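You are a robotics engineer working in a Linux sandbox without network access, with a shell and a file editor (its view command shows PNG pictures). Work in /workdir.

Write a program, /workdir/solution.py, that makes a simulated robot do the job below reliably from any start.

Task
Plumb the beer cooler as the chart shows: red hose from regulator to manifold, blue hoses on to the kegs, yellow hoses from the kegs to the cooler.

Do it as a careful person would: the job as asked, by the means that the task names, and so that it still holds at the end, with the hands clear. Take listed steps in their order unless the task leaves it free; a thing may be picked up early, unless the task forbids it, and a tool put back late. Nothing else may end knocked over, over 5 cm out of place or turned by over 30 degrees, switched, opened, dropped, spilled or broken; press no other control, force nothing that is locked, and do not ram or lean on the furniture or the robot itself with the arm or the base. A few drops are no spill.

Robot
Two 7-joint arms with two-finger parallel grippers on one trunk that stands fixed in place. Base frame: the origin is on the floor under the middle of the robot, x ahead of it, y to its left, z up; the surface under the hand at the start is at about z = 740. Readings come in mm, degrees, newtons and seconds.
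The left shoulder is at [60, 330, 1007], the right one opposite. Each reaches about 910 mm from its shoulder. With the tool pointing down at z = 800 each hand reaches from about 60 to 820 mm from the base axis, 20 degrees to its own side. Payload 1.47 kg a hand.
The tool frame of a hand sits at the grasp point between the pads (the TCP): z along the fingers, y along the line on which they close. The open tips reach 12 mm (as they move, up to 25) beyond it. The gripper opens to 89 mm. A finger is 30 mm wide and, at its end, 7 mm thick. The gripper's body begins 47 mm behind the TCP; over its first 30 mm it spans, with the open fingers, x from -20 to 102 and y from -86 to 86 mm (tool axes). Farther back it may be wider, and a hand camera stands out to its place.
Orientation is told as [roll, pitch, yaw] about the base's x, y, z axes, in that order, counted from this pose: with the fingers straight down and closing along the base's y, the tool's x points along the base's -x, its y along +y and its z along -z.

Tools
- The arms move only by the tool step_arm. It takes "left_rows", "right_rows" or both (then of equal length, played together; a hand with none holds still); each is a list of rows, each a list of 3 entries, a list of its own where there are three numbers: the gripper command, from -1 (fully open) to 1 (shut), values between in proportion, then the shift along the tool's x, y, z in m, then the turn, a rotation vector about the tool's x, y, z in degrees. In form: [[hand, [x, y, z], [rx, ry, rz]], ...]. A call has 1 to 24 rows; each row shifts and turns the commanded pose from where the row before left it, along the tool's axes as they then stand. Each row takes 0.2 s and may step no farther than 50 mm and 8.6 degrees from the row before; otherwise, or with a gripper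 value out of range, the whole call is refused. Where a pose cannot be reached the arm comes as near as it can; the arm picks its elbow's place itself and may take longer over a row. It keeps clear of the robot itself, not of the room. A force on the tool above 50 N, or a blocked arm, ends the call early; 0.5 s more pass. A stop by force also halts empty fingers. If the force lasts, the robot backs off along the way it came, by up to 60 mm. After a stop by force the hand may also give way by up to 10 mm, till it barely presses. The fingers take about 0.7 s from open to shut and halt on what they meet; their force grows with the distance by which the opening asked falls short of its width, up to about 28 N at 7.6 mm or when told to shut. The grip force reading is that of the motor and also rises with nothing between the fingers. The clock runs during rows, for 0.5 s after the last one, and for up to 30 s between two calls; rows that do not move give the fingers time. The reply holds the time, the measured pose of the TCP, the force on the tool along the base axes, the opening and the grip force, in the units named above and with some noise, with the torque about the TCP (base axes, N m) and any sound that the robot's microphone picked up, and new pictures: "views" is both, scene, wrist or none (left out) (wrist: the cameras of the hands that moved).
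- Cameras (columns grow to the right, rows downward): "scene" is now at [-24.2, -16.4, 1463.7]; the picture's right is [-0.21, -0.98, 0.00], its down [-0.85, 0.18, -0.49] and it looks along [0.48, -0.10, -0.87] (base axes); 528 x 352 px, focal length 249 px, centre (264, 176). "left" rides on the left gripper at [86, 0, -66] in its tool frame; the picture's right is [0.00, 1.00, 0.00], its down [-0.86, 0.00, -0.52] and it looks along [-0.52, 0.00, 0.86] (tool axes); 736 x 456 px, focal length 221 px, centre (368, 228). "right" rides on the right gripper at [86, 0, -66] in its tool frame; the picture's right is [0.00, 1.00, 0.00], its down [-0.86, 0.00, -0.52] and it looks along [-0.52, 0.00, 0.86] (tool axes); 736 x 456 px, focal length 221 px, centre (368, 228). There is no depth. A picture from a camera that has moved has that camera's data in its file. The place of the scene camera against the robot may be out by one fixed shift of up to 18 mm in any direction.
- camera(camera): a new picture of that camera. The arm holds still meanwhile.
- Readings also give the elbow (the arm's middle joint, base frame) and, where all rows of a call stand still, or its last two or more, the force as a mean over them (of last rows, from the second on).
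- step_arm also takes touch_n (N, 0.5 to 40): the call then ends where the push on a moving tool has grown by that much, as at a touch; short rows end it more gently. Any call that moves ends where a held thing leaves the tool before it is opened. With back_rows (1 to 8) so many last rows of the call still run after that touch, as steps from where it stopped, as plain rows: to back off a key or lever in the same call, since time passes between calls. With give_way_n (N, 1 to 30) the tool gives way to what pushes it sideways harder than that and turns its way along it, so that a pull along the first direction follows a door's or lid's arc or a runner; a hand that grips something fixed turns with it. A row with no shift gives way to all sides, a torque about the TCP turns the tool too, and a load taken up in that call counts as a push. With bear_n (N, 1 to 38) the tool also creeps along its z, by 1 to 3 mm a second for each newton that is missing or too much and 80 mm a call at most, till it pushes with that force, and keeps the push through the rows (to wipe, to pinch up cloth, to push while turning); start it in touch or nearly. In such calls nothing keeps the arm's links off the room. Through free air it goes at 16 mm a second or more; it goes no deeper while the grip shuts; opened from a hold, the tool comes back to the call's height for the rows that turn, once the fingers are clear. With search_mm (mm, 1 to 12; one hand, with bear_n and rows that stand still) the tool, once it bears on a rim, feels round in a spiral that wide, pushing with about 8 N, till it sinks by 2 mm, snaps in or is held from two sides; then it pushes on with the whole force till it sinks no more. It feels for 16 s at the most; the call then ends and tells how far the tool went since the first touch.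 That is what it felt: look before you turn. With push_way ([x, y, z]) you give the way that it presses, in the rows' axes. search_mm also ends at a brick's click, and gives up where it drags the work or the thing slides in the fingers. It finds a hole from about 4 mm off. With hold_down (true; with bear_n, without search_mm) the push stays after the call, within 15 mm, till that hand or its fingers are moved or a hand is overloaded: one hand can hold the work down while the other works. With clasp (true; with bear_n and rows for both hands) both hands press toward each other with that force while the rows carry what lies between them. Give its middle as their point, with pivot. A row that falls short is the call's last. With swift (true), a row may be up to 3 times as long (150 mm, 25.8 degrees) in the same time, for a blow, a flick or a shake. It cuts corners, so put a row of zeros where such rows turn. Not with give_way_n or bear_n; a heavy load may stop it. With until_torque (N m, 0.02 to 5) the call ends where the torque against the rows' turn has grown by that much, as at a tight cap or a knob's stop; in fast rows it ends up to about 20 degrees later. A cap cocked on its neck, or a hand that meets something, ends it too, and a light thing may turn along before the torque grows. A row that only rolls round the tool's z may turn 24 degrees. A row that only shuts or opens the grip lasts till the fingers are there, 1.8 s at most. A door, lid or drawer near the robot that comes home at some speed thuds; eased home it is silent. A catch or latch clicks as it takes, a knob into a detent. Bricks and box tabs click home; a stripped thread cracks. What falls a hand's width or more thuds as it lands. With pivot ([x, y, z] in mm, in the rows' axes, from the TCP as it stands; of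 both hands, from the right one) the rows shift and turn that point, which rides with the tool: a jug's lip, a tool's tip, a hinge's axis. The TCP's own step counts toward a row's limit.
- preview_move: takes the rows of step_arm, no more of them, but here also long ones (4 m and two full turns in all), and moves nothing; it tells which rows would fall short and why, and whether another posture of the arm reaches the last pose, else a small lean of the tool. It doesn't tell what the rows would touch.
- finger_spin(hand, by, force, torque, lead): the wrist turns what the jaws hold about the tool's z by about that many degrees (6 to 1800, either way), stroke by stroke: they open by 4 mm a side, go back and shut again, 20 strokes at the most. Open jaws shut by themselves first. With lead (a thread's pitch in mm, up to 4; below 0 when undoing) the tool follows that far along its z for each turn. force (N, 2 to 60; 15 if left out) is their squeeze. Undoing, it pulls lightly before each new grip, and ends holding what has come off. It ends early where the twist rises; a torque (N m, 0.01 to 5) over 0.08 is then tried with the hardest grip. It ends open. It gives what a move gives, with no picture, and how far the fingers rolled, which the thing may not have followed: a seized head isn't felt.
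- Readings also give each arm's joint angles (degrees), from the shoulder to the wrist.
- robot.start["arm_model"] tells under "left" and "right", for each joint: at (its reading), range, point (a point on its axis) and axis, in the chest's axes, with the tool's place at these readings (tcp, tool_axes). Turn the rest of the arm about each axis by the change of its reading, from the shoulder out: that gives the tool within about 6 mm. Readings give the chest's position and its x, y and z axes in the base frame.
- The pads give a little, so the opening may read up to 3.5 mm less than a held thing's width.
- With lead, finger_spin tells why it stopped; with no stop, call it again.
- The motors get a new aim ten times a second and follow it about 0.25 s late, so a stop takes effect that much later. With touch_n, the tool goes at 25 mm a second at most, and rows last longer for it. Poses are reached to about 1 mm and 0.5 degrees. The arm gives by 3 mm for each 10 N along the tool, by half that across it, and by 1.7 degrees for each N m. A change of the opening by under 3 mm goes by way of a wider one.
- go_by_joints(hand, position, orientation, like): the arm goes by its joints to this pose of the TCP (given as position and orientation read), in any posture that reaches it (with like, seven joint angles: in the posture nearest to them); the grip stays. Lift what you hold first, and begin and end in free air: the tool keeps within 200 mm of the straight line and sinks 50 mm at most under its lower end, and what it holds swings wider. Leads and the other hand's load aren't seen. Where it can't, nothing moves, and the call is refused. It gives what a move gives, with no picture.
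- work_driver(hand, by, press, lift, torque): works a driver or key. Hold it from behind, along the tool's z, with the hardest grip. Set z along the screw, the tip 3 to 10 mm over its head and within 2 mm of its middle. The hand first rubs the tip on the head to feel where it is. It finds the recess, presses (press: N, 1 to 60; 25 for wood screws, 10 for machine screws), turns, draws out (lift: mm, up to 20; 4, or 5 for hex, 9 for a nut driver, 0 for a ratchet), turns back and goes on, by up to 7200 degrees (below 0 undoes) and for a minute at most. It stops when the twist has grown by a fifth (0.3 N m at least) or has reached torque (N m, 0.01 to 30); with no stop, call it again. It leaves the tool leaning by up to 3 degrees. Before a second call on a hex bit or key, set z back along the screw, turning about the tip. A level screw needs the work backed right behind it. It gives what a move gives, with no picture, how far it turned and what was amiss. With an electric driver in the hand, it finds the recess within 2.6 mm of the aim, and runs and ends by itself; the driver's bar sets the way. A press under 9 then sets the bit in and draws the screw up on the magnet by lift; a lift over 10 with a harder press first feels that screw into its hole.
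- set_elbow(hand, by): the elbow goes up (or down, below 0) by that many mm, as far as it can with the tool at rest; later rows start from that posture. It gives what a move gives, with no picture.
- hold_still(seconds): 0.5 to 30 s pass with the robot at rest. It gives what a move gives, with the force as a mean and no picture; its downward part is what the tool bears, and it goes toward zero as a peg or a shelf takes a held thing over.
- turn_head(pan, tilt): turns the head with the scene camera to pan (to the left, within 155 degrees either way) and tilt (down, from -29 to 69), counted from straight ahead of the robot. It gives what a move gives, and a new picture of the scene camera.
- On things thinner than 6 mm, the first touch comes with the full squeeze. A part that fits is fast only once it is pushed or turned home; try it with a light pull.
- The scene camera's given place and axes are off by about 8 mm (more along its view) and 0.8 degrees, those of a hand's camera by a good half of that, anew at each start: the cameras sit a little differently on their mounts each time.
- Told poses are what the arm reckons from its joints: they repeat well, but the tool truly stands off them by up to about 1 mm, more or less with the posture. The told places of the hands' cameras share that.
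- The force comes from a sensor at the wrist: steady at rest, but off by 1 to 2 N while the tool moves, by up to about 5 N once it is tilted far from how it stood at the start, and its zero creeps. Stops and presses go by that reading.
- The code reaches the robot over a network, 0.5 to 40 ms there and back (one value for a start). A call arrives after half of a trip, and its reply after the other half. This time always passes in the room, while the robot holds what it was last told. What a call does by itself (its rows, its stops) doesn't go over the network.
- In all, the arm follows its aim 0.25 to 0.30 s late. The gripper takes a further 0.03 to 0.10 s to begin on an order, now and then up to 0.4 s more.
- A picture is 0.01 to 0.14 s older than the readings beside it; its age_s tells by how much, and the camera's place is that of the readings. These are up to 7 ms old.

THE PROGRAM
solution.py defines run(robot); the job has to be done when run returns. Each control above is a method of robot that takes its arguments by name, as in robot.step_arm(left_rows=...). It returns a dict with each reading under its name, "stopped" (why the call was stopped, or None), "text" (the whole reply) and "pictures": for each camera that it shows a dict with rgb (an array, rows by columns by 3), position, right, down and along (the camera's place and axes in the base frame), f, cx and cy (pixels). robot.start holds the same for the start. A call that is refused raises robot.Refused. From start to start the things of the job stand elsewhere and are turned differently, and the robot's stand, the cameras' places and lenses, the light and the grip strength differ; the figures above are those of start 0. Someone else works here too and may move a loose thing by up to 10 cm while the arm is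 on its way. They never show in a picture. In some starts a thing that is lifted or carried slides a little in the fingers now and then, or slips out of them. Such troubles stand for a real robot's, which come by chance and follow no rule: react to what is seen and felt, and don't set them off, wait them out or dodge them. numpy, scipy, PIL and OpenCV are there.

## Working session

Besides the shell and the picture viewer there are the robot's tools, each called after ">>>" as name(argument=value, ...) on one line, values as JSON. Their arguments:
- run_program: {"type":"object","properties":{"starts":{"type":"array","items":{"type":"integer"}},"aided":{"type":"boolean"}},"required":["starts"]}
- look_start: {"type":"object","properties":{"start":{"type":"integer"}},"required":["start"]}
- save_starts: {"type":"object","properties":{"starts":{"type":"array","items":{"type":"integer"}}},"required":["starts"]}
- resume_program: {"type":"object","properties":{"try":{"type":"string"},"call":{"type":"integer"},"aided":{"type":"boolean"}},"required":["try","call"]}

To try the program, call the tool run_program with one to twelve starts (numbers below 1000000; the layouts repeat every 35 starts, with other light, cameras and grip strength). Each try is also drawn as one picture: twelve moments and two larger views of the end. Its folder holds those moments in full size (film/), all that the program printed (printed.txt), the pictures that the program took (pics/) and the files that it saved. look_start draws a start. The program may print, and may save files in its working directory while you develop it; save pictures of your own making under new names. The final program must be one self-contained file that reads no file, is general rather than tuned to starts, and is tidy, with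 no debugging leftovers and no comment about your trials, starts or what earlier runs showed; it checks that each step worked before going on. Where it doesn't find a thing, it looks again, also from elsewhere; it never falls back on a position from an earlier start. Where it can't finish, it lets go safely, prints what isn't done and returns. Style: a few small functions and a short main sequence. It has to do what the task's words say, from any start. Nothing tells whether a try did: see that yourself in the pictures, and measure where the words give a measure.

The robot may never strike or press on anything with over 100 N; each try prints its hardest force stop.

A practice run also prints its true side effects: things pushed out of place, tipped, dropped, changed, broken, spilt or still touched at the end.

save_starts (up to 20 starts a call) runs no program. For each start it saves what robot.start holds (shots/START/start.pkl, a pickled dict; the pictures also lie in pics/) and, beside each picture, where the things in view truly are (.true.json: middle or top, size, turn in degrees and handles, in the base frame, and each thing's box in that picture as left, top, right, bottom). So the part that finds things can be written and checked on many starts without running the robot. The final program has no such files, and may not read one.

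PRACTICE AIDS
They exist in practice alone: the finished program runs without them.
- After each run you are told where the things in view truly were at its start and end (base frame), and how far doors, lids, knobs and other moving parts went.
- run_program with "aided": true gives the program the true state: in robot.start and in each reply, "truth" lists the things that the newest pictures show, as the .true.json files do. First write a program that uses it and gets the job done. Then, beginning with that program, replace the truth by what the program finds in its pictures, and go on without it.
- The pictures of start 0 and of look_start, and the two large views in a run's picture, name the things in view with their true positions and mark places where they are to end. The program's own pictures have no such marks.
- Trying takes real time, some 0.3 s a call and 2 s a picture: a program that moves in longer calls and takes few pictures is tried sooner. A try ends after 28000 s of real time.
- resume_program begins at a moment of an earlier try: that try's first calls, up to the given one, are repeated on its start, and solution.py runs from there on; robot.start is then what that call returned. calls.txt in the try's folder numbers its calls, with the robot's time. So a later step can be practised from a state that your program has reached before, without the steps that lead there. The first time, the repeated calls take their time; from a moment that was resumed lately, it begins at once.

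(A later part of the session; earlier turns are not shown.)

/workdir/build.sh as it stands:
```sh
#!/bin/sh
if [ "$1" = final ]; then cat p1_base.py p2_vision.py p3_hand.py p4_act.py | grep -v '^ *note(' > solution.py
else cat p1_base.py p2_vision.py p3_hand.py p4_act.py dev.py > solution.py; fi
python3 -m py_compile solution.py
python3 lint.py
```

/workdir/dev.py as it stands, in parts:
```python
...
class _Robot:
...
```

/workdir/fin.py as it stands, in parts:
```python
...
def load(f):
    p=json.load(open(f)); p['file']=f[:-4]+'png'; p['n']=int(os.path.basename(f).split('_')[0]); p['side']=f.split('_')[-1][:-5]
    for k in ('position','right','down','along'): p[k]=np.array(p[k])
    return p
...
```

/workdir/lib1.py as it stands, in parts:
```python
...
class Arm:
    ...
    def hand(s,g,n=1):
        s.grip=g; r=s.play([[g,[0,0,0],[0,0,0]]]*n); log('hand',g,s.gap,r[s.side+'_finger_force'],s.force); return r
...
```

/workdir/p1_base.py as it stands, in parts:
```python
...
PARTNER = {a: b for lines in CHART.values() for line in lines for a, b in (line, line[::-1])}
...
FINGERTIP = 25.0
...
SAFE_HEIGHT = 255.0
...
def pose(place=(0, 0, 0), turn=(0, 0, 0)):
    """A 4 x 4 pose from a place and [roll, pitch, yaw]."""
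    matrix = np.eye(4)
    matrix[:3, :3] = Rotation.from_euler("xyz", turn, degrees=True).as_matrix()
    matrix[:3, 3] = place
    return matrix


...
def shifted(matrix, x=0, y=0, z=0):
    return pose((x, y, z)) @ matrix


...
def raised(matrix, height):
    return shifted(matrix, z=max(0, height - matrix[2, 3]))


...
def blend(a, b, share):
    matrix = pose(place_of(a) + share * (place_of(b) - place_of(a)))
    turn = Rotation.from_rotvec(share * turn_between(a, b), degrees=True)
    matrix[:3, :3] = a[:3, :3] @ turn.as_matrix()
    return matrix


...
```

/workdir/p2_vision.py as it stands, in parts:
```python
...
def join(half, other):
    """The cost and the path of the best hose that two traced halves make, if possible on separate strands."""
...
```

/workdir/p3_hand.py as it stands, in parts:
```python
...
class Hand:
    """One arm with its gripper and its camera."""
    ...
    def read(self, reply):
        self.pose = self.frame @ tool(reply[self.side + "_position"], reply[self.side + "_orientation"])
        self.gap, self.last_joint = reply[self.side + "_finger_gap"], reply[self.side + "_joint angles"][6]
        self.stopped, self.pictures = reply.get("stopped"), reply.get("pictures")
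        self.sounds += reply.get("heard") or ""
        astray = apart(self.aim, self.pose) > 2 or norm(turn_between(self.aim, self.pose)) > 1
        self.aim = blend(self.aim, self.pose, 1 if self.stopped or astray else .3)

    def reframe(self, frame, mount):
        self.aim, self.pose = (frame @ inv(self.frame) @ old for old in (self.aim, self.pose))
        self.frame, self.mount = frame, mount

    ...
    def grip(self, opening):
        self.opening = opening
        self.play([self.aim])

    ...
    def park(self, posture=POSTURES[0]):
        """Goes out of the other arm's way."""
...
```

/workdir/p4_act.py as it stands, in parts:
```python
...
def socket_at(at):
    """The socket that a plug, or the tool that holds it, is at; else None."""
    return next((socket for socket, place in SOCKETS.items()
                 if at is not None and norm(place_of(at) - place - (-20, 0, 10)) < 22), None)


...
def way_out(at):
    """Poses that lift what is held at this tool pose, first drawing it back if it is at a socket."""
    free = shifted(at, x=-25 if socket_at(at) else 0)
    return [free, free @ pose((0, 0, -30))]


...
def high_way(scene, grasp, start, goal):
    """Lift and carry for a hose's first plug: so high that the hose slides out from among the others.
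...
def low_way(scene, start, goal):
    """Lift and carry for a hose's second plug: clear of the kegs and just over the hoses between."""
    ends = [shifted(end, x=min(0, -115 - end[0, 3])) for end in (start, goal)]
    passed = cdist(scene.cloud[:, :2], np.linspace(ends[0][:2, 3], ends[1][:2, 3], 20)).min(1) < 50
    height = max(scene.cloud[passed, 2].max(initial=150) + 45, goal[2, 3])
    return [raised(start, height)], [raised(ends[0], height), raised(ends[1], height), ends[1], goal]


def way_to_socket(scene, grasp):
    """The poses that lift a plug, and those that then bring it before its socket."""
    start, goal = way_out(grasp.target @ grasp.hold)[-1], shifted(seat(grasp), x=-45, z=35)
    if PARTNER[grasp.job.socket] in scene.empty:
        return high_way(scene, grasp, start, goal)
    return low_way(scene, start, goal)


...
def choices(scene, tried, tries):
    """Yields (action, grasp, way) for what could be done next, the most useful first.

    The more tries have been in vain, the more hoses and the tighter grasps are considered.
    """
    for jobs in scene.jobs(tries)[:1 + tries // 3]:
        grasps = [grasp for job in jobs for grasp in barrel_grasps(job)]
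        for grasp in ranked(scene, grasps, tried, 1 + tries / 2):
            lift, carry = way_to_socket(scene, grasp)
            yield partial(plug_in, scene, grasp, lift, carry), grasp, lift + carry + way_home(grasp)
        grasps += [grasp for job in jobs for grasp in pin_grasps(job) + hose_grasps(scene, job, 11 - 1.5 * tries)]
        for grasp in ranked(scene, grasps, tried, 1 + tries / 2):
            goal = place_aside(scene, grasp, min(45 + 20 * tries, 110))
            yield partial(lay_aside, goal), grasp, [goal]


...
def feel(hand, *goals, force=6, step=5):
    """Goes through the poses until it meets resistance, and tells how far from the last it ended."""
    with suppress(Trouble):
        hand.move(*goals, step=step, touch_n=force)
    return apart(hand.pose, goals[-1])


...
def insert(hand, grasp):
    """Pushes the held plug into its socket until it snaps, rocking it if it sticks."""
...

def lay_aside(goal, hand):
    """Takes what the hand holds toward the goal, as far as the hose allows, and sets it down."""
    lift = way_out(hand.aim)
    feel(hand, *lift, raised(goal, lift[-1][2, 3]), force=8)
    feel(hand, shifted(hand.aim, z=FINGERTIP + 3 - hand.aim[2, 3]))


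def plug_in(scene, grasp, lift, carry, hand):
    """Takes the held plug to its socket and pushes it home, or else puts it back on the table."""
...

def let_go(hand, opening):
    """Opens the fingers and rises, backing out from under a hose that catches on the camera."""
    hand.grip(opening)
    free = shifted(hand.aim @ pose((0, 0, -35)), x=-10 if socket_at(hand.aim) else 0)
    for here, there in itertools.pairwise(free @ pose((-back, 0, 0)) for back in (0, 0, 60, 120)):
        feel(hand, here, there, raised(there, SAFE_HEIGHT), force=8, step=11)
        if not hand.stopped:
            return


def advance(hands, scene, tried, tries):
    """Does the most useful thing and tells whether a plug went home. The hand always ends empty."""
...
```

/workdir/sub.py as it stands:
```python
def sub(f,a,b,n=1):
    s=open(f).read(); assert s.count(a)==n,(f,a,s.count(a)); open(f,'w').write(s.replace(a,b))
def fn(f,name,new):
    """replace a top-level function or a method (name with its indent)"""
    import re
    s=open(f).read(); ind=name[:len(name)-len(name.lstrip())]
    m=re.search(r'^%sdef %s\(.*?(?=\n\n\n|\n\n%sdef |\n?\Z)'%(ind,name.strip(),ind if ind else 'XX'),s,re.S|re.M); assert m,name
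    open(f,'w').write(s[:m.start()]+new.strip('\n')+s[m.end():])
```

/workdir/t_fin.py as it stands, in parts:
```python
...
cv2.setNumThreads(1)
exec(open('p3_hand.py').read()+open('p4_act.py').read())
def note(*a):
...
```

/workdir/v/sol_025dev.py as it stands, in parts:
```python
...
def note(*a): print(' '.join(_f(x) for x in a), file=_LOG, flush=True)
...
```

```bash
cd /workdir && python3 - <<'E'
from sub import *
fn('p4_act.py','let_go','''
def let_go(hand, opening):
    """Opens the fingers and rises. If a hose catches on the hand, gives it slack and backs out from under it."""
    hand.grip(opening)
    free = shifted(hand.aim @ pose((0, 0, -35)), x=-10 if socket_at(hand.aim) else 0)
    slack = shifted(free, x=np.clip(-120 - free[0, 3], 0, 50))
    for here, there in itertools.pairwise([free, free] + [slack @ pose((-back, 0, 0)) for back in (30, 70, 120)]):
        feel(hand, here, there, raised(there, SAFE_HEIGHT), force=6, step=11)
        if not hand.stopped:
            return
''')
fn('p4_act.py','lay_aside','''
def lay_aside(goal, hand):
    """Takes what the hand holds toward the goal and sets it down, a little way back if a hose went taut."""
    lift = way_out(hand.aim)
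    feel(hand, *lift, raised(goal, lift[-1][2, 3]), force=8)
    over = blend(hand.aim, lift[-1], .3 if hand.stopped else 0)
    feel(hand, shifted(over, z=FINGERTIP + 3 - over[2, 3]))
''')
sub('p4_act.py','''    if PARTNER[grasp.job.socket] in scene.empty:
        return high_way(scene, grasp, start, goal)
    return low_way(scene, start, goal)''','''    if PARTNER[grasp.job.socket] in [*scene.seated, *map(socket_at, scene.loose)]:
        return low_way(scene, start, goal)
    return high_way(scene, grasp, start, goal)''')
E
cat > x_let.py <<'E'

def run(robot):
    robot=_Robot(robot)
    a,(frame,mounts)=FRAMES
    h=Hand(robot,'right'); h.reframe(np.array(frame),np.eye(4)); _S['frame']=np.array(frame)
    let_go(h,20)
    h.park()
    print(open('log.txt').read()[-1400:])
E
python3 - <<'E'
import pickle,subprocess,sys
sys.path.insert(0,'.')
a,r=pickle.load(open('runs/025_start129/cal.pkl','rb'))
src=''.join(open(f).read() for f in 'p1_base.py p2_vision.py p3_hand.py p4_act.py dev.py x_let.py'.split())
open('solution.py','w').write(src+'\nFRAMES=(0,(%r,0))\n'%r[0].tolist())
E
```

```text
(no output)
```

>>> resume_program(try="025_start129", call=484)

```text
start 129: the program ran to its end; ended at 1443 s after 6 calls; force stops 0; side effects: none; picture: runs/027_start129/film.png
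truly, at the start (base frame, mm): red hose middle [454.0, 289.0, 744.0]; red hose plug middle [411.0, 172.0, 748.0], turned 108.0 degrees; red hose plug middle [453.0, 165.0, 748.0], turned 155.0 degrees; blue hose middle [355.0, 151.0, 745.0]; blue hose plug middle [404.0, 0.0, 748.0], turned -158.0 degrees; blue hose plug middle [439.0, 18.0, 748.0], turned -155.0 degrees; blue hose middle [355.0, 261.0, 746.0]; blue hose plug middle [241.0, 148.0, 749.0], turned -101.0 degrees; blue hose plug middle [295.0, 112.0, 749.0], turned -81.0 degrees; yellow hose middle [410.0, -221.0, 744.0]; yellow hose plug middle [467.0, -73.0, 748.0], turned 16.0 degrees; yellow hose plug middle [497.0, -89.0, 748.0], turned 32.0 degrees; yellow hose middle [393.0, -277.0, 747.0]; yellow hose plug middle [272.0, -176.0, 748.0], turned -93.0 degrees; yellow hose plug middle [293.0, -157.0, 748.0], turned -44.0 degrees
truly, at the end (base frame, mm): red hose middle [370.0, 297.0, 769.0]; red hose plug middle [488.0, 245.0, 790.0], turned 57.0 degrees; red hose plug middle [488.0, 350.0, 790.0], turned 90.0 degrees; blue hose middle [368.0, 79.0, 826.0]; blue hose plug middle [488.0, 195.0, 790.0], turned -91.0 degrees; blue hose plug middle [516.0, 24.0, 928.0], turned -73.0 degrees; blue hose middle [379.0, -20.0, 815.0]; blue hose plug middle [516.0, -146.0, 927.0], turned 127.0 degrees; blue hose plug middle [488.0, 144.0, 790.0], turned 91.0 degrees; yellow hose middle [293.0, -171.0, 744.0]; yellow hose plug middle [316.0, -17.0, 748.0], turned -10.0 degrees; yellow hose plug middle [333.0, -17.0, 748.0], turned 165.0 degrees; yellow hose middle [378.0, -165.0, 824.0]; yellow hose plug middle [515.0, -25.0, 927.0], turned -76.0 degrees; yellow hose plug middle [487.0, -340.0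, 790.0], turned -110.0 degrees
   #1 t1415 R 1 <-189.1 -165.7 42.2|-0.5 -1.1 90.2> F [5.9, -2.0, 2.7] gap 18.5 J [55, -24, 129]
   #2 t1421 R 22 touch_n <-193.6 -169.1 160.6|-0.5 -0.9 90.1> F [3.8, -1.2, -1.6] gap 18.9 J [51, -18, 132] STOP stopped in row 15 (right hand): the force on the tool changed by as much as was asked; the commanded pose now 
   #3 t1432 R 24 touch_n <-142.2 -135.4 181.7|-0.4 -0.9 90.1> F [-0.3, -0.4, 0.0] gap 19.6 J [54, -20, 129]
   #4 t1435 R 8 touch_n <-139.6 -136.5 255.2|-0.5 -1.4 90.1> F [-0.8, 0.0, 0.1] gap 19.6 J [54, -19, 130]
   #5 t1438 R 14 <-209.0 -480.7 290.3|0.1 0.2 -179.9> F [-0.5, -0.3, 0.3] gap 19.6 J [51, -42, 21]
   #6 t1443 R go_by_joints <-209.4 -480.8 289.7|0.1 0.2 -180.0> F [-0.4, -0.4, 0.2] gap 19.6 J [-126, 137, 23]
```

```bash
cd /workdir && ./build.sh final && cp solution.py v/sol_028.py && grep -c "note(" solution.py; wc -l solution.py
```

```text
0
1218 solution.py
```

>>> run_program(starts=[174,189,105,108,109,110,112,113,114,116,118,120])

```text
start 174: the program ran to its end; ended at 2119 s after 866 calls; force stops 0; side effects: set yellow hose a on the floor; set yellow hose b on the floor; picture: runs/028_start174/film.png
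truly, at the start (base frame, mm): red hose middle [518.0, 185.0, 744.0]; red hose plug middle [450.0, 84.0, 748.0], turned -18.0 degrees; red hose plug middle [487.0, 63.0, 748.0], turned 129.0 degrees; blue hose middle [463.0, -10.0, 744.0]; blue hose plug middle [505.0, -123.0, 748.0], turned 77.0 degrees; blue hose plug middle [542.0, -143.0, 748.0], turned 110.0 degrees; blue hose middle [333.0, 178.0, 744.0]; blue hose plug middle [311.0, 21.0, 748.0], turned 153.0 degrees; blue hose plug middle [353.0, 21.0, 748.0], turned 37.0 degrees; yellow hose middle [384.0, -315.0, 747.0]; yellow hose plug middle [437.0, -168.0, 748.0], turned -35.0 degrees; yellow hose plug middle [505.0, -216.0, 750.0], turned -140.0 degrees; yellow hose middle [373.0, -371.0, 745.0]; yellow hose plug middle [237.0, -253.0, 748.0], turned -170.0 degrees; yellow hose plug middle [440.0, -204.0, 749.0], turned -122.0 degrees
truly, at the end (base frame, mm): red hose middle [421.0, 241.0, 768.0]; red hose plug middle [538.0, 195.0, 790.0], turned -116.0 degrees; red hose plug middle [538.0, 300.0, 790.0], turned -90.0 degrees; blue hose middle [482.0, -92.0, 810.0]; blue hose plug middle [538.0, 95.0, 790.0], turned 90.0 degrees; blue hose plug middle [566.0, -196.0, 928.0], turned 90.0 degrees; blue hose middle [420.0, 24.0, 819.0]; blue hose plug middle [566.0, -26.0, 928.0], turned 101.0 degrees; blue hose plug middle [538.0, 145.0, 790.0], turned 90.0 degrees; yellow hose middle [429.0, -212.0, 844.0]; yellow hose plug middle [538.0, -391.0, 790.0], turned -91.0 degrees; yellow hose plug middle [566.0, -74.0, 928.0], turned -90.0 degrees; yellow hose middle [-20.0, -407.0, 5.0]; yellow hose plug middle [134.0, -363.0, 9.0], turned -161.0 degrees; yellow hose plug middle [118.0, -337.0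, 9.0], turned 175.0 degrees
Looking again for yellow: something is under the fingers.
Looking again for yellow: the arm fell short.
Looking again for yellow: no plug can be taken.
Looking again for yellow: no plug can be taken.
Looking again for yellow: no plug can be taken.
Looking again for yellow: no plug can be taken.
Looking again for yellow: no plug can be taken.
Looking again for yellow: no plug can be taken.
Looking again for yellow: no plug can be taken.
Looking again for yellow: no plug can be taken.
Looking again for yellow: no plug can be taken.
Looking again for yellow: no plug can be taken.
Looking again for yellow: no plug can be taken.
Looking again for yellow: no plug can be taken.
Looking again for yellow: no plug can be taken.
Looking again for yellow: no plug can be taken.
Looking again for yellow: no plug can be taken.
Looking again for yellow: no plug can be taken.
Looking again for yellow: no plug can be taken.
Looking again for yellow: no plug can be taken.
Looking again for yellow: no plug can be taken.
Looking again for yellow: no plug can be taken.
Looking again for yellow: no plug can be taken.
Looking again for yellow: no plug can be taken.
Looking again for yellow: no plug can be taken.
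Looking again for yellow: no plug can be taken.
Looking again for yellow: no plug can be taken.
Looking again for yellow: no plug can be taken.
Looking again for yellow: no plug can be taken.
Looking again for yellow: no plug can be taken.
Looking again for yellow: no plug can be taken.
Looking again for yellow: no plug can be taken.
Looking again for yellow: no plug can be taken.
Looking again for yellow: no plug can be taken.
Looking again for yellow: no plug can be taken.
Looking again for yellow: no plug can be taken.
Looking again for yellow: no plug can be taken.
Looking again for yellow: no plug can be taken.
Looking again for yellow: no plug can be taken.
Looking again for yellow: no plug can be taken.
Not finished: not every yellow plug could be brought home. Never plugged: ['keg 2 BIERE', 'cooler 2']

start 189: the program ran to its end; ended at 1372 s after 534 calls; force stops 0; side effects: none; picture: runs/028_start189/film.png
truly, at the start (base frame, mm): red hose middle [416.0, 279.0, 744.0]; red hose plug middle [468.0, 167.0, 748.0], turned 152.0 degrees; red hose plug middle [503.0, 191.0, 748.0], turned -173.0 degrees; blue hose middle [492.0, 208.0, 746.0]; blue hose plug middle [440.0, 63.0, 748.0], turned 157.0 degrees; blue hose plug middle [480.0, 51.0, 748.0], turned -8.0 degrees; blue hose middle [251.0, 208.0, 743.0]; blue hose plug middle [301.0, 57.0, 748.0], turned -154.0 degrees; blue hose plug middle [339.0, 76.0, 748.0], turned -154.0 degrees; yellow hose middle [411.0, -243.0, 746.0]; yellow hose plug middle [472.0, -93.0, 748.0], turned -27.0 degrees; yellow hose plug middle [505.0, -119.0, 748.0], turned -28.0 degrees; yellow hose middle [396.0, -211.0, 749.0]; yellow hose plug middle [320.0, -72.0, 748.0], turned -150.0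 degrees; yellow hose plug middle [357.0, -63.0, 749.0], turned -136.0 degrees
truly, at the end (base frame, mm): red hose middle [420.0, 346.0, 768.0]; red hose plug middle [538.0, 295.0, 790.0], turned -101.0 degrees; red hose plug middle [538.0, 400.0, 790.0], turned 91.0 degrees; blue hose middle [429.0, 27.0, 819.0]; blue hose plug middle [566.0, -96.0, 928.0], turned -100.0 degrees; blue hose plug middle [538.0, 195.0, 790.0], turned -75.0 degrees; blue hose middle [421.0, 126.0, 817.0]; blue hose plug middle [566.0, 74.0, 928.0], turned -91.0 degrees; blue hose plug middle [538.0, 245.0, 790.0], turned 90.0 degrees; yellow hose middle [422.0, -225.0, 823.0]; yellow hose plug middle [538.0, -359.0, 790.0], turned -90.0 degrees; yellow hose plug middle [566.0, -144.0, 928.0], turned 102.0 degrees; yellow hose middle [432.0, -114.0, 826.0]; yellow hose plug middle [538.0, -291.0, 790.0], turned 90.0 degrees; yellow hose plug middle [566.0, 26.0, 928.0], turned -92.0 degrees
All five hoses are plugged in as the chart shows.

start 105: the program ran to its end; ended at 1433 s after 521 calls; force stops 0; side effects: none; picture: runs/028_start105/film.png
truly, at the start (base frame, mm): red hose middle [382.0, 126.0, 748.0]; red hose plug middle [454.0, 31.0, 749.0], turned -87.0 degrees; red hose plug middle [431.0, 16.0, 748.0], turned -159.0 degrees; blue hose middle [401.0, 181.0, 744.0]; blue hose plug middle [356.0, 31.0, 748.0], turned 90.0 degrees; blue hose plug middle [380.0, 24.0, 748.0], turned 147.0 degrees; blue hose middle [285.0, 147.0, 744.0]; blue hose plug middle [289.0, -11.0, 748.0], turned 162.0 degrees; blue hose plug middle [331.0, -5.0, 748.0], turned 46.0 degrees; yellow hose middle [477.0, -326.0, 744.0]; yellow hose plug middle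 [412.0, -181.0, 748.0], turned 41.0 degrees; yellow hose plug middle [453.0, -170.0, 748.0], turned 141.0 degrees; yellow hose middle [347.0, -265.0, 744.0]; yellow hose plug middle [268.0, -127.0, 748.0], turned 47.0 degrees; yellow hose plug middle [307.0, -111.0, 748.0], turned 146.0 degrees
truly, at the end (base frame, mm): red hose middle [371.0, 296.0, 767.0]; red hose plug middle [488.0, 245.0, 790.0], turned 95.0 degrees; red hose plug middle [488.0, 350.0, 790.0], turned -92.0 degrees; blue hose middle [384.0, -24.0, 816.0]; blue hose plug middle [516.0, -146.0, 928.0], turned -122.0 degrees; blue hose plug middle [488.0, 145.0, 790.0], turned 90.0 degrees; blue hose middle [370.0, 74.0, 818.0]; blue hose plug middle [516.0, 24.0, 928.0], turned -143.0 degrees; blue hose plug middle [488.0, 195.0, 790.0], turned 90.0 degrees; yellow hose middle [385.0, -162.0, 822.0]; yellow hose plug middle [516.0, -24.0, 928.0], turned 88.0 degrees; yellow hose plug middle [488.0, -341.0, 790.0], turned 89.0 degrees; yellow hose middle [373.0, -270.0, 817.0]; yellow hose plug middle [516.0, -194.0, 928.0], turned 88.0 degrees; yellow hose plug middle [488.0, -409.0, 790.0], turned 90.0 degrees
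Looking again for red: something is under the fingers.
Looking again for red: something is under the fingers.
Looking again for red: something is under the fingers.
All five hoses are plugged in as the chart shows.

start 108: the program ran to its end; ended at 1262 s after 489 calls; force stops 0; side effects: none; picture: runs/028_start108/film.png
truly, at the start (base frame, mm): red hose middle [351.0, 253.0, 746.0]; red hose plug middle [401.0, 138.0, 748.0], turned 32.0 degrees; red hose plug middle [431.0, 161.0, 748.0], turned 31.0 degrees; blue hose middle [420.0, 178.0, 747.0]; blue hose plug middle [330.0, 51.0, 748.0], turned 108.0 degrees; blue hose plug middle [369.0, 31.0, 749.0], turned -15.0 degrees; blue hose middle [262.0, 229.0, 744.0]; blue hose plug middle [217.0, 77.0, 748.0], turned 142.0 degrees; blue hose plug middle [258.0, 71.0, 748.0], turned 104.0 degrees; yellow hose middle [304.0, -270.0, 744.0]; yellow hose plug middle [360.0, -122.0, 748.0], turned -4.0 degrees; yellow hose plug middle [397.0, -142.0, 748.0], turned 96.0 degrees; yellow hose middle [222.0, -184.0, 744.0]; yellow hose plug middle [212.0, -26.0, 748.0], turned 20.0 degrees; yellow hose plug middle [254.0, -29.0, 748.0], turned 120.0 degrees
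truly, at the end (base frame, mm): red hose middle [370.0, 299.0, 769.0]; red hose plug middle [488.0, 245.0, 790.0], turned -91.0 degrees; red hose plug middle [488.0, 350.0, 790.0], turned 89.0 degrees; blue hose middle [382.0, -22.0, 815.0]; blue hose plug middle [516.0, -146.0, 928.0], turned -100.0 degrees; blue hose plug middle [488.0, 145.0, 790.0], turned 90.0 degrees; blue hose middle [369.0, 79.0, 819.0]; blue hose plug middle [516.0, 24.0, 928.0], turned -91.0 degrees; blue hose plug middle [488.0, 195.0, 790.0], turned 84.0 degrees; yellow hose middle [385.0, -162.0, 822.0]; yellow hose plug middle [516.0, -24.0, 928.0], turned 83.0 degrees; yellow hose plug middle [488.0, -341.0, 790.0], turned 90.0 degrees; yellow hose middle [374.0, -271.0, 817.0]; yellow hose plug middle [516.0, -194.0, 928.0], turned 85.0 degrees; yellow hose plug middle [488.0, -409.0, 790.0], turned 90.0 degrees
Looking again for red: something is under the fingers.
Looking again for blue: something is under the fingers.
Looking again for blue: something is under the fingers.
All five hoses are plugged in as the chart shows.

start 109: the program ran to its end; ended at 1809 s after 633 calls; force stops 0; side effects: none; picture: runs/028_start109/film.png
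truly, at the start (base frame, mm): red hose middle [554.0, 257.0, 744.0]; red hose plug middle [497.0, 146.0, 749.0], turned 67.0 degrees; red hose plug middle [538.0, 134.0, 748.0], turned 128.0 degrees; blue hose middle [490.0, 122.0, 745.0]; blue hose plug middle [535.0, 19.0, 748.0], turned 82.0 degrees; blue hose plug middle [572.0, 1.0, 748.0], turned 141.0 degrees; blue hose middle [357.0, 121.0, 744.0]; blue hose plug middle [311.0, -31.0, 748.0], turned 145.0 degrees; blue hose plug middle [353.0, -38.0, 748.0], turned 27.0 degrees; yellow hose middle [559.0, -287.0, 745.0]; yellow hose plug middle [543.0, -148.0, 748.0], turned 75.0 degrees; yellow hose plug middle [580.0, -129.0, 748.0], turned -166.0 degrees; yellow hose middle [486.0, -210.0, 744.0]; yellow hose plug middle [456.0, -54.0, 748.0], turned 29.0 degrees; yellow hose plug middle [498.0, -52.0, 748.0], turned 123.0 degrees
truly, at the end (base frame, mm): red hose middle [470.0, 246.0, 769.0]; red hose plug middle [588.0, 195.0, 790.0], turned 89.0 degrees; red hose plug middle [588.0, 300.0, 790.0], turned 91.0 degrees; blue hose middle [512.0, -108.0, 810.0]; blue hose plug middle [616.0, -196.0, 927.0], turned -137.0 degrees; blue hose plug middle [587.0, 94.0, 790.0], turned 94.0 degrees; blue hose middle [470.0, 25.0, 817.0]; blue hose plug middle [616.0, -26.0, 927.0], turned -105.0 degrees; blue hose plug middle [588.0, 145.0, 790.0], turned 90.0 degrees; yellow hose middle [504.0, -208.0, 821.0]; yellow hose plug middle [616.0, -74.0, 928.0], turned 88.0 degrees; yellow hose plug middle [588.0, -391.0, 790.0], turned 90.0 degrees; yellow hose middle [475.0, -319.0, 814.0]; yellow hose plug middle [616.0, -244.0, 928.0], turned 89.0 degrees; yellow hose plug middle [588.0, -459.0, 790.0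], turned 90.0 degrees
Looking again for yellow: something is under the fingers.
All five hoses are plugged in as the chart shows.

start 110: the program ran to its end; ended at 2573 s after 953 calls; force stops 0; side effects: none; picture: runs/028_start110/film.png
truly, at the start (base frame, mm): red hose middle [464.0, 286.0, 747.0]; red hose plug middle [486.0, 168.0, 749.0], turned -130.0 degrees; red hose plug middle [511.0, 171.0, 748.0], turned -167.0 degrees; blue hose middle [453.0, 316.0, 748.0]; blue hose plug middle [355.0, 186.0, 748.0], turned 166.0 degrees; blue hose plug middle [422.0, 159.0, 748.0], turned 154.0 degrees; blue hose middle [364.0, 306.0, 744.0]; blue hose plug middle [271.0, 177.0, 748.0], turned 122.0 degrees; blue hose plug middle [308.0, 157.0, 748.0], turned 7.0 degrees; yellow hose middle [510.0, -161.0, 744.0]; yellow hose plug middle [422.0, -32.0, 748.0], turned 57.0 degrees; yellow hose plug middle [457.0, -9.0, 748.0], turned 106.0 degrees; yellow hose middle [258.0, -244.0, 743.0]; yellow hose plug middle [313.0, -95.0, 748.0], turned -28.0 degrees; yellow hose plug middle [350.0, -115.0, 748.0], turned -28.0 degrees
truly, at the end (base frame, mm): red hose middle [420.0, 343.0, 769.0]; red hose plug middle [538.0, 295.0, 790.0], turned -90.0 degrees; red hose plug middle [538.0, 400.0, 790.0], turned 90.0 degrees; blue hose middle [437.0, 25.0, 824.0]; blue hose plug middle [538.0, 195.0, 790.0], turned -88.0 degrees; blue hose plug middle [566.0, -96.0, 928.0], turned 88.0 degrees; blue hose middle [419.0, 125.0, 820.0]; blue hose plug middle [566.0, 74.0, 928.0], turned 95.0 degrees; blue hose plug middle [538.0, 245.0, 790.0], turned 90.0 degrees; yellow hose middle [433.0, -111.0, 827.0]; yellow hose plug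 middle [566.0, 26.0, 928.0], turned 57.0 degrees; yellow hose plug middle [538.0, -291.0, 790.0], turned 89.0 degrees; yellow hose middle [424.0, -222.0, 816.0]; yellow hose plug middle [566.0, -144.0, 928.0], turned -87.0 degrees; yellow hose plug middle [538.0, -359.0, 790.0], turned 90.0 degrees
Looking again for blue: no plug can be taken.
Looking again for blue: the plug is no longer there.
Looking again for blue: no plug can be taken.
Looking again for blue: the plug did not snap in.
Looking again for yellow: the plug is no longer there.
All five hoses are plugged in as the chart shows.

start 112: the program ran to its end; ended at 1345 s after 510 calls; force stops 0; side effects: none; picture: runs/028_start112/film.png
truly, at the start (base frame, mm): red hose middle [410.0, 335.0, 744.0]; red hose plug middle [393.0, 213.0, 748.0], turned 55.0 degrees; red hose plug middle [435.0, 214.0, 748.0], turned 143.0 degrees; blue hose middle [354.0, 244.0, 744.0]; blue hose plug middle [304.0, 108.0, 748.0], turned 8.0 degrees; blue hose plug middle [339.0, 85.0, 748.0], turned 99.0 degrees; blue hose middle [243.0, 189.0, 744.0]; blue hose plug middle [229.0, 31.0, 748.0], turned 158.0 degrees; blue hose plug middle [271.0, 33.0, 748.0], turned 36.0 degrees; yellow hose middle [366.0, -104.0, 744.0]; yellow hose plug middle [417.0, 46.0, 748.0], turned -2.0 degrees; yellow hose plug middle [455.0, 27.0, 748.0], turned 97.0 degrees; yellow hose middle [224.0, -251.0, 744.0]; yellow hose plug middle [258.0, -96.0, 748.0], turned -4.0 degrees; yellow hose plug middle [298.0, -110.0, 748.0], turned 40.0 degrees
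truly, at the end (base frame, mm): red hose middle [370.0, 298.0, 768.0]; red hose plug middle [488.0, 245.0, 790.0], turned -90.0 degrees; red hose plug middle [488.0, 350.0, 790.0], turned 138.0 degrees; blue hose middle [388.0, -32.0, 810.0]; blue hose plug middle [516.0, -146.0, 927.0], turned -179.0 degrees; blue hose plug middle [488.0, 144.0, 790.0], turned -90.0 degrees; blue hose middle [370.0, 74.0, 819.0]; blue hose plug middle [516.0, 24.0, 928.0], turned 97.0 degrees; blue hose plug middle [488.0, 195.0, 790.0], turned 90.0 degrees; yellow hose middle [374.0, -275.0, 821.0]; yellow hose plug middle [488.0, -409.0, 790.0], turned -90.0 degrees; yellow hose plug middle [516.0, -194.0, 928.0], turned 96.0 degrees; yellow hose middle [387.0, -162.0, 819.0]; yellow hose plug middle [516.0, -24.0, 927.0], turned 82.0 degrees; yellow hose plug middle [488.0, -341.0, 790.0], turned 90.0 degrees
Looking again for yellow: the grasp did not take.
All five hoses are plugged in as the chart shows.

start 113: the program ran to its end; ended at 1250 s after 448 calls; force stops 0; side effects: none; picture: runs/028_start113/film.png
truly, at the start (base frame, mm): red hose middle [543.0, 275.0, 744.0]; red hose plug middle [489.0, 164.0, 748.0], turned 29.0 degrees; red hose plug middle [529.0, 152.0, 748.0], turned 126.0 degrees; blue hose middle [461.0, 172.0, 744.0]; blue hose plug middle [538.0, 46.0, 748.0], turned 177.0 degrees; blue hose plug middle [576.0, 64.0, 748.0], turned 40.0 degrees; blue hose middle [386.0, 145.0, 744.0]; blue hose plug middle [376.0, 3.0, 748.0], turned 20.0 degrees; blue hose plug middle [416.0, -11.0, 748.0], turned 116.0 degrees; yellow hose middle [565.0, -275.0, 744.0]; yellow hose plug middle [519.0, -128.0, 748.0], turned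 53.0 degrees; yellow hose plug middle [559.0, -115.0, 748.0], turned -158.0 degrees; yellow hose middle [340.0, -259.0, 744.0]; yellow hose plug middle [376.0, -105.0, 748.0], turned 4.0 degrees; yellow hose plug middle [416.0, -119.0, 748.0], turned 104.0 degrees
truly, at the end (base frame, mm): red hose middle [470.0, 298.0, 769.0]; red hose plug middle [588.0, 245.0, 790.0], turned -89.0 degrees; red hose plug middle [588.0, 350.0, 790.0], turned -90.0 degrees; blue hose middle [490.0, -32.0, 823.0]; blue hose plug middle [616.0, -146.0, 928.0], turned -177.0 degrees; blue hose plug middle [588.0, 145.0, 790.0], turned 90.0 degrees; blue hose middle [481.0, 57.0, 819.0]; blue hose plug middle [616.0, 24.0, 928.0], turned -97.0 degrees; blue hose plug middle [588.0, 195.0, 790.0], turned 91.0 degrees; yellow hose middle [486.0, -160.0, 824.0]; yellow hose plug middle [616.0, -24.0, 928.0], turned 3.0 degrees; yellow hose plug middle [588.0, -341.0, 790.0], turned 90.0 degrees; yellow hose middle [474.0, -271.0, 816.0]; yellow hose plug middle [616.0, -194.0, 928.0], turned -78.0 degrees; yellow hose plug middle [588.0, -409.0, 790.0], turned 90.0 degrees
All five hoses are plugged in as the chart shows.

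start 114: the program ran to its end; ended at 1006 s after 380 calls; force stops 0; side effects: none; picture: runs/028_start114/film.png
truly, at the start (base frame, mm): red hose middle [461.0, 100.0, 744.0]; red hose plug middle [396.0, -1.0, 748.0], turned -10.0 degrees; red hose plug middle [432.0, -23.0, 748.0], turned 131.0 degrees; blue hose middle [322.0, 26.0, 744.0]; blue hose plug middle [332.0, -132.0, 748.0], turned 164.0 degrees; blue hose plug middle [373.0, -124.0, 748.0], turned 48.0 degrees; blue hose middle [238.0, 59.0, 744.0]; blue hose plug middle [206.0, -96.0, 748.0], turned 149.0 degrees; blue hose plug middle [248.0, -99.0, 748.0], turned 33.0 degrees; yellow hose middle [356.0, -410.0, 744.0]; yellow hose plug middle [342.0, -252.0, 748.0], turned 22.0 degrees; yellow hose plug middle [384.0, -254.0, 748.0], turned 122.0 degrees; yellow hose middle [267.0, -405.0, 744.0]; yellow hose plug middle [238.0, -249.0, 748.0], turned 27.0 degrees; yellow hose plug middle [280.0, -247.0, 748.0], turned 127.0 degrees
truly, at the end (base frame, mm): red hose middle [371.0, 189.0, 768.0]; red hose plug middle [488.0, 145.0, 790.0], turned -93.0 degrees; red hose plug middle [488.0, 250.0, 790.0], turned -93.0 degrees; blue hose middle [385.0, -125.0, 815.0]; blue hose plug middle [516.0, -246.0, 928.0], turned 140.0 degrees; blue hose plug middle [488.0, 45.0, 790.0], turned 90.0 degrees; blue hose middle [370.0, -26.0, 818.0]; blue hose plug middle [516.0, -76.0, 928.0], turned -98.0 degrees; blue hose plug middle [488.0, 95.0, 790.0], turned 90.0 degrees; yellow hose middle [385.0, -262.0, 822.0]; yellow hose plug middle [516.0, -124.0, 928.0], turned 84.0 degrees; yellow hose plug middle [488.0, -441.0, 790.0], turned 90.0 degrees; yellow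 hose middle [374.0, -371.0, 814.0]; yellow hose plug middle [516.0, -294.0, 928.0], turned 42.0 degrees; yellow hose plug middle [488.0, -509.0, 790.0], turned 90.0 degrees
All five hoses are plugged in as the chart shows.

start 116: the program ran to its end; ended at 1378 s after 474 calls; force stops 0; side effects: none; picture: runs/028_start116/film.png
truly, at the start (base frame, mm): red hose middle [538.0, 136.0, 744.0]; red hose plug middle [502.0, 18.0, 748.0], turned -3.0 degrees; red hose plug middle [544.0, 13.0, 748.0], turned 140.0 degrees; blue hose middle [487.0, -28.0, 744.0]; blue hose plug middle [545.0, -173.0, 748.0], turned 176.0 degrees; blue hose plug middle [583.0, -156.0, 748.0], turned 79.0 degrees; blue hose middle [405.0, 147.0, 744.0]; blue hose plug middle [331.0, 7.0, 748.0], turned 134.0 degrees; blue hose plug middle [371.0, -8.0, 748.0], turned 15.0 degrees; yellow hose middle [479.0, -231.0, 744.0]; yellow hose plug middle [371.0, -115.0, 748.0], turned 45.0 degrees; yellow hose plug middle [405.0, -91.0, 748.0], turned 67.0 degrees; yellow hose middle [472.0, -349.0, 745.0]; yellow hose plug middle [409.0, -201.0, 748.0], turned 49.0 degrees; yellow hose plug middle [481.0, -187.0, 754.0], turned -71.0 degrees
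truly, at the end (base frame, mm): red hose middle [470.0, 196.0, 769.0]; red hose plug middle [588.0, 145.0, 790.0], turned 87.0 degrees; red hose plug middle [588.0, 250.0, 790.0], turned 89.0 degrees; blue hose middle [485.0, -126.0, 818.0]; blue hose plug middle [616.0, -246.0, 928.0], turned -120.0 degrees; blue hose plug middle [588.0, 45.0, 790.0], turned 90.0 degrees; blue hose middle [469.0, -24.0, 819.0]; blue hose plug middle [616.0, -76.0, 928.0], turned 106.0 degrees; blue hose plug middle [588.0, 95.0, 790.0], turned 90.0 degrees; yellow hose middle [485.0, -261.0, 822.0]; yellow hose plug middle [616.0, -124.0, 928.0], turned 88.0 degrees; yellow hose plug middle [588.0, -441.0, 790.0], turned 89.0 degrees; yellow hose middle [474.0, -371.0, 816.0]; yellow hose plug middle [616.0, -294.0, 928.0], turned 38.0 degrees; yellow hose plug middle [588.0, -509.0, 790.0], turned 90.0 degrees
Looking again for yellow: the grasp did not take.
Looking again for yellow: something is under the fingers.
Looking again for yellow: the grasp did not take.
All five hoses are plugged in as the chart shows.

start 118: the program ran to its end; ended at 3060 s after 1151 calls; force stops 0; side effects: none; picture: runs/028_start118/film.png
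truly, at the start (base frame, mm): red hose middle [363.0, 218.0, 744.0]; red hose plug middle [387.0, 95.0, 748.0], turned 40.0 degrees; red hose plug middle [425.0, 112.0, 748.0], turned 87.0 degrees; blue hose middle [276.0, 100.0, 756.0]; blue hose plug middle [393.0, -5.0, 748.0], turned 36.0 degrees; blue hose plug middle [404.0, 13.0, 748.0], turned 107.0 degrees; blue hose middle [214.0, 269.0, 744.0]; blue hose plug middle [224.0, 111.0, 748.0], turned -170.0 degrees; blue hose plug middle [266.0, 120.0, 748.0], turned -170.0 degrees; yellow hose middle [342.0, -182.0, 744.0]; yellow hose plug middle [319.0, -23.0, 748.0], turned 19.0 degrees; yellow hose plug middle [361.0, -28.0, 748.0], turned 90.0 degrees; yellow hose middle [302.0, -311.0, 744.0]; yellow hose plug middle [258.0, -158.0, 748.0], turned 35.0 degrees; yellow hose plug middle [299.0, -152.0, 748.0], turned 118.0 degrees
truly, at the end (base frame, mm): red hose middle [370.0, 298.0, 768.0]; red hose plug middle [488.0, 245.0, 790.0], turned -91.0 degrees; red hose plug middle [488.0, 350.0, 790.0], turned 120.0 degrees; blue hose middle [376.0, -23.0, 826.0]; blue hose plug middle [488.0, 144.0, 790.0], turned 90.0 degrees; blue hose plug middle [516.0, -146.0, 927.0], turned -74.0 degrees; blue hose middle [369.0, 75.0, 820.0]; blue hose plug middle [516.0, 24.0, 928.0], turned 102.0 degrees; blue hose plug middle [488.0, 195.0, 790.0], turned 90.0 degrees; yellow hose middle [381.0, -166.0, 827.0]; yellow hose plug middle [516.0, -24.0, 928.0], turned 89.0 degrees; yellow hose plug middle [488.0, -341.0, 790.0], turned 88.0 degrees; yellow hose middle [371.0, -268.0, 818.0]; yellow hose plug middle [516.0, -194.0, 928.0], turned 90.0 degrees; yellow hose plug middle [488.0, -409.0, 790.0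], turned 90.0 degrees
Looking again for blue: the grasp did not take.
Looking again for yellow: something is under the fingers.
Looking again for yellow: stopped in row 12 (left hand): the force on the tool changed by as much as was asked; the commanded pose now lies on the row's line, as far along as the tool got.
Looking again for yellow: no plug can be taken.
Looking again for yellow: no plug can be taken.
Looking again for yellow: stopped in row 15 (right hand): the force on the tool changed by as much as was asked; the commanded pose now lies on the row's line, as far along as the tool got.
Looking again for yellow: no plug can be taken.
Looking again for yellow: no plug can be taken.
Looking again for yellow: no plug can be taken.
Looking again for yellow: no plug can be taken.
Looking again for yellow: no plug can be taken.
Looking again for yellow: no plug can be taken.
Looking again for yellow: no plug can be taken.
Looking again for yellow: no plug can be taken.
Looking again for yellow: no plug can be taken.
Looking again for yellow: no plug can be taken.
Looking again for yellow: no plug can be taken.
Looking again for yellow: no plug can be taken.
Looking again for yellow: no plug can be taken.
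Looking again for yellow: no plug can be taken.
Looking again for yellow: no plug can be taken.
Looking again for yellow: no plug can be taken.
Looking again for yellow: something is under the fingers.
Looking again for yellow: something is under the fingers.
All five hoses are plugged in as the chart shows.

start 120: the program ran to its end; ended at 1566 s after 594 calls; force stops 0; side effects: none; picture: runs/028_start120/film.png
truly, at the start (base frame, mm): red hose middle [467.0, 272.0, 744.0]; red hose plug middle [400.0, 168.0, 748.0], turned 10.0 degrees; red hose plug middle [435.0, 152.0, 748.0], turned 124.0 degrees; blue hose middle [364.0, 209.0, 744.0]; blue hose plug middle [365.0, 66.0, 748.0], turned 71.0 degrees; blue hose plug middle [405.0, 55.0, 748.0], turned -4.0 degrees; blue hose middle [260.0, 271.0, 744.0]; blue hose plug middle [247.0, 113.0, 748.0], turned 156.0 degrees; blue hose plug middle [289.0, 115.0, 748.0], turned 39.0 degrees; yellow hose middle [457.0, -336.0, 744.0]; yellow hose plug middle [418.0, -182.0, 748.0], turned 31.0 degrees; yellow hose plug middle [460.0, -177.0, 748.0], turned 131.0 degrees; yellow hose middle [320.0, -219.0, 744.0]; yellow hose plug middle [357.0, -65.0, 748.0], turned 3.0 degrees; yellow hose plug middle [396.0, -81.0, 748.0], turned 103.0 degrees
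truly, at the end (base frame, mm): red hose middle [370.0, 298.0, 768.0]; red hose plug middle [488.0, 245.0, 790.0], turned -125.0 degrees; red hose plug middle [488.0, 350.0, 790.0], turned 92.0 degrees; blue hose middle [407.0, -27.0, 818.0]; blue hose plug middle [488.0, 145.0, 790.0], turned 90.0 degrees; blue hose plug middle [516.0, -146.0, 928.0], turned -98.0 degrees; blue hose middle [369.0, 75.0, 820.0]; blue hose plug middle [516.0, 24.0, 928.0], turned 96.0 degrees; blue hose plug middle [488.0, 195.0, 790.0], turned 90.0 degrees; yellow hose middle [385.0, -161.0, 819.0]; yellow hose plug middle [516.0, -24.0, 927.0], turned 85.0 degrees; yellow hose plug middle [488.0, -340.0, 790.0], turned 88.0 degrees; yellow hose middle [375.0, -270.0, 814.0]; yellow hose plug middle [516.0, -194.0, 928.0], turned -72.0 degrees; yellow hose plug middle [488.0, -409.0, 790.0], turned 90.0 degrees
Looking again for blue: something is under the fingers.
Looking again for yellow: something is under the fingers.
Looking again for yellow: something is under the fingers.
Looking again for yellow: something is under the fingers.
All five hoses are plugged in as the chart shows.
```

```bash
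cd /workdir; for p in 1_base 2_vision 3_hand 4_act; do cp p$p.py v/p${p%%_*}_028.py; done; cat fin.py; cat t_pl.py; python3 fin.py 028_174:y0-y8
```

```text
# fin.py 024_104:8-16 : storyboard of a final-build run (no log)
from story import *
def load(f):
    p=json.load(open(f)); p['file']=f[:-4]+'png'; p['n']=int(os.path.basename(f).split('_')[0]); p['side']=f.split('_')[-1][:-5]
    for k in ('position','right','down','along'): p[k]=np.array(p[k])
    return p
def rgb(p): return dict(p,rgb=np.array(Image.open(p['file']).convert('RGB')))
def final_surveys(run):
    c=f'runs/{run}/fin.pkl'
    if os.path.exists(c): return pickle.load(open(c,'rb'))
    P=sorted([load(f) for f in glob.glob(f'runs/{run}/pics/*.json') if 'true' not in f and '/000_' not in f],key=lambda p:p['n'])
    shots=[(int(p['side']=='right'),rgb(p)) for p in P[:14]]
    frame,mounts=fit_rig(shots,rough_rig([shots[0][1],shots[7][1]]))
    S=[]
    for p in P[14:]:
        p.update(frame=frame,mount=mounts[p['side']=='right'],gap=0); p['tool']=Camera(p,frame).tool
        if abs(p['tool'][2,3]-255)<3:
            if not S or len(S[-1]['views'])==4 or S[-1]['close']: S.append(dict(views=[],close=[]))
            S[-1]['views'].append(p)
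        else: S[-1]['close'].append(p)
    for s in S: s['colour']='yellow' if s['views'][0]['side']=='right' else 'red/blue'
    pickle.dump(S,open(c,'wb')); return S
if __name__=='__main__':
    sel=[];ims=[]
    for a in sys.argv[1:]:
        run,ks=a.split(':'); run=run.replace('_','_start'); S=final_surveys(run)
        y=next(i for i,s in enumerate(S) if s['colour']=='yellow')
        for k in ks.split(','):
            k=[int(x[1:])+y if x[0]=='y' else int(x) for x in k.split('-')]; sel+=[(run,i,S[i]) for i in range(k[0],min(k[-1]+1,len(S)))]
    s=.42 if len(sel)>20 else .5 if len(sel)>12 else .6 if len(sel)>6 else .8
    for run,k,sv in sel:
        y1=140 if sv['colour']=='yellow' else 450
        im=top(view(sv['views'][int(os.environ.get('V',0))]),y1=y1,y0=y1-640,x1=70,s=s).copy(); px=lambda x,y:(int((y1-y)*s),int((70-x)*s))
        lab=f"{run[9:]} {k} #{sv['views'][0]['n']}"
        for p,c,off in zip(sv['close'],((0,255,0),(255,0,255)),((15,0,70),(0,0,0))):
            cv2.circle(im,px(*transform(p['tool'],off)[:2]),int(20*s),c,1); lab+=' '+p['side'][0]
        cv2.putText(im,lab,(2,12),0,.42,(255,0,255),1); ims.append(im)
    mont(ims,'v/m.png',{.42:6,.5:5,.6:4,.8:3}[s])
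# like t_fin but cached scenes
from t_z import *
def one(a):
    t=time.time(); sc,H=cached(a); col=sc.colour; run,k=a
    hands=[Hand(R(),s) for s in ('left','right')]
    for h in hands: h.aim=tool((290,480*h.sign,1030),(0,0,180)); h.last_joint=20; h.reframe(sc.views[0].picture['frame'],np.eye(4))
    s=.6; y1=90 if col=='yellow' else 440; im=top(sc.views[0 if col=='yellow' else 3],y1=y1,y0=y1-620,x0=-350,x1=40,s=s).copy(); px=lambda p:(int((y1-p[1])*s),int((40-p[0])*s))
    F=int(os.environ.get("F",0))
    try:
        J=sc.jobs(F); sc.jobs=lambda t:J
        for gi,G in enumerate(J):
            for j in G: cv2.putText(im,f'{j.layer}',px(j.path[0]+(12,30,0)),0,.45,(255,0,0),1)
        h,act,g=plan(hands,sc,choices(sc,[],F)); spot=None if act.func is plug_in else act.args[0]; lab=f'{h.side[0]} {act.func.__name__} {g.opening} {g.job.socket}'
        cv2.polylines(im,[np.array([px(p) for p in g.job.path])],False,(255,255,255),1)
        if spot is not None: cv2.polylines(im,[np.array([px(p) for p in transform(spot@inv(g.target@g.hold),g.job.path[:44])])],False,(255,0,255),1)
        else: cv2.polylines(im,[np.array([px(place_of(p)) for p in [g.target,*act.args[2],*act.args[3]]])],False,(0,255,255),1)
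        for at,c in ((g.target@g.hold,(0,255,0)),(spot,(255,0,255))):
            if at is not None: cv2.circle(im,px(place_of(at)),6,c,1); cv2.line(im,px(place_of(at)),px(transform(at,(50,0,0))),c,1)
    except Trouble as e: lab=str(e)
    cv2.putText(im,f'{run[9:]} {k} {lab}',(2,12),0,.42,(255,0,255),1)
    print(a,lab,*([place_of(act.args[2][-1])] if 'plug_in' in lab else []))
    return im
if __name__=='__main__':
    sel=parse(sys.argv[1:]); mont(Pool(2).map(one,sel,1),'v/m.png',min(4,len(sel)))
```

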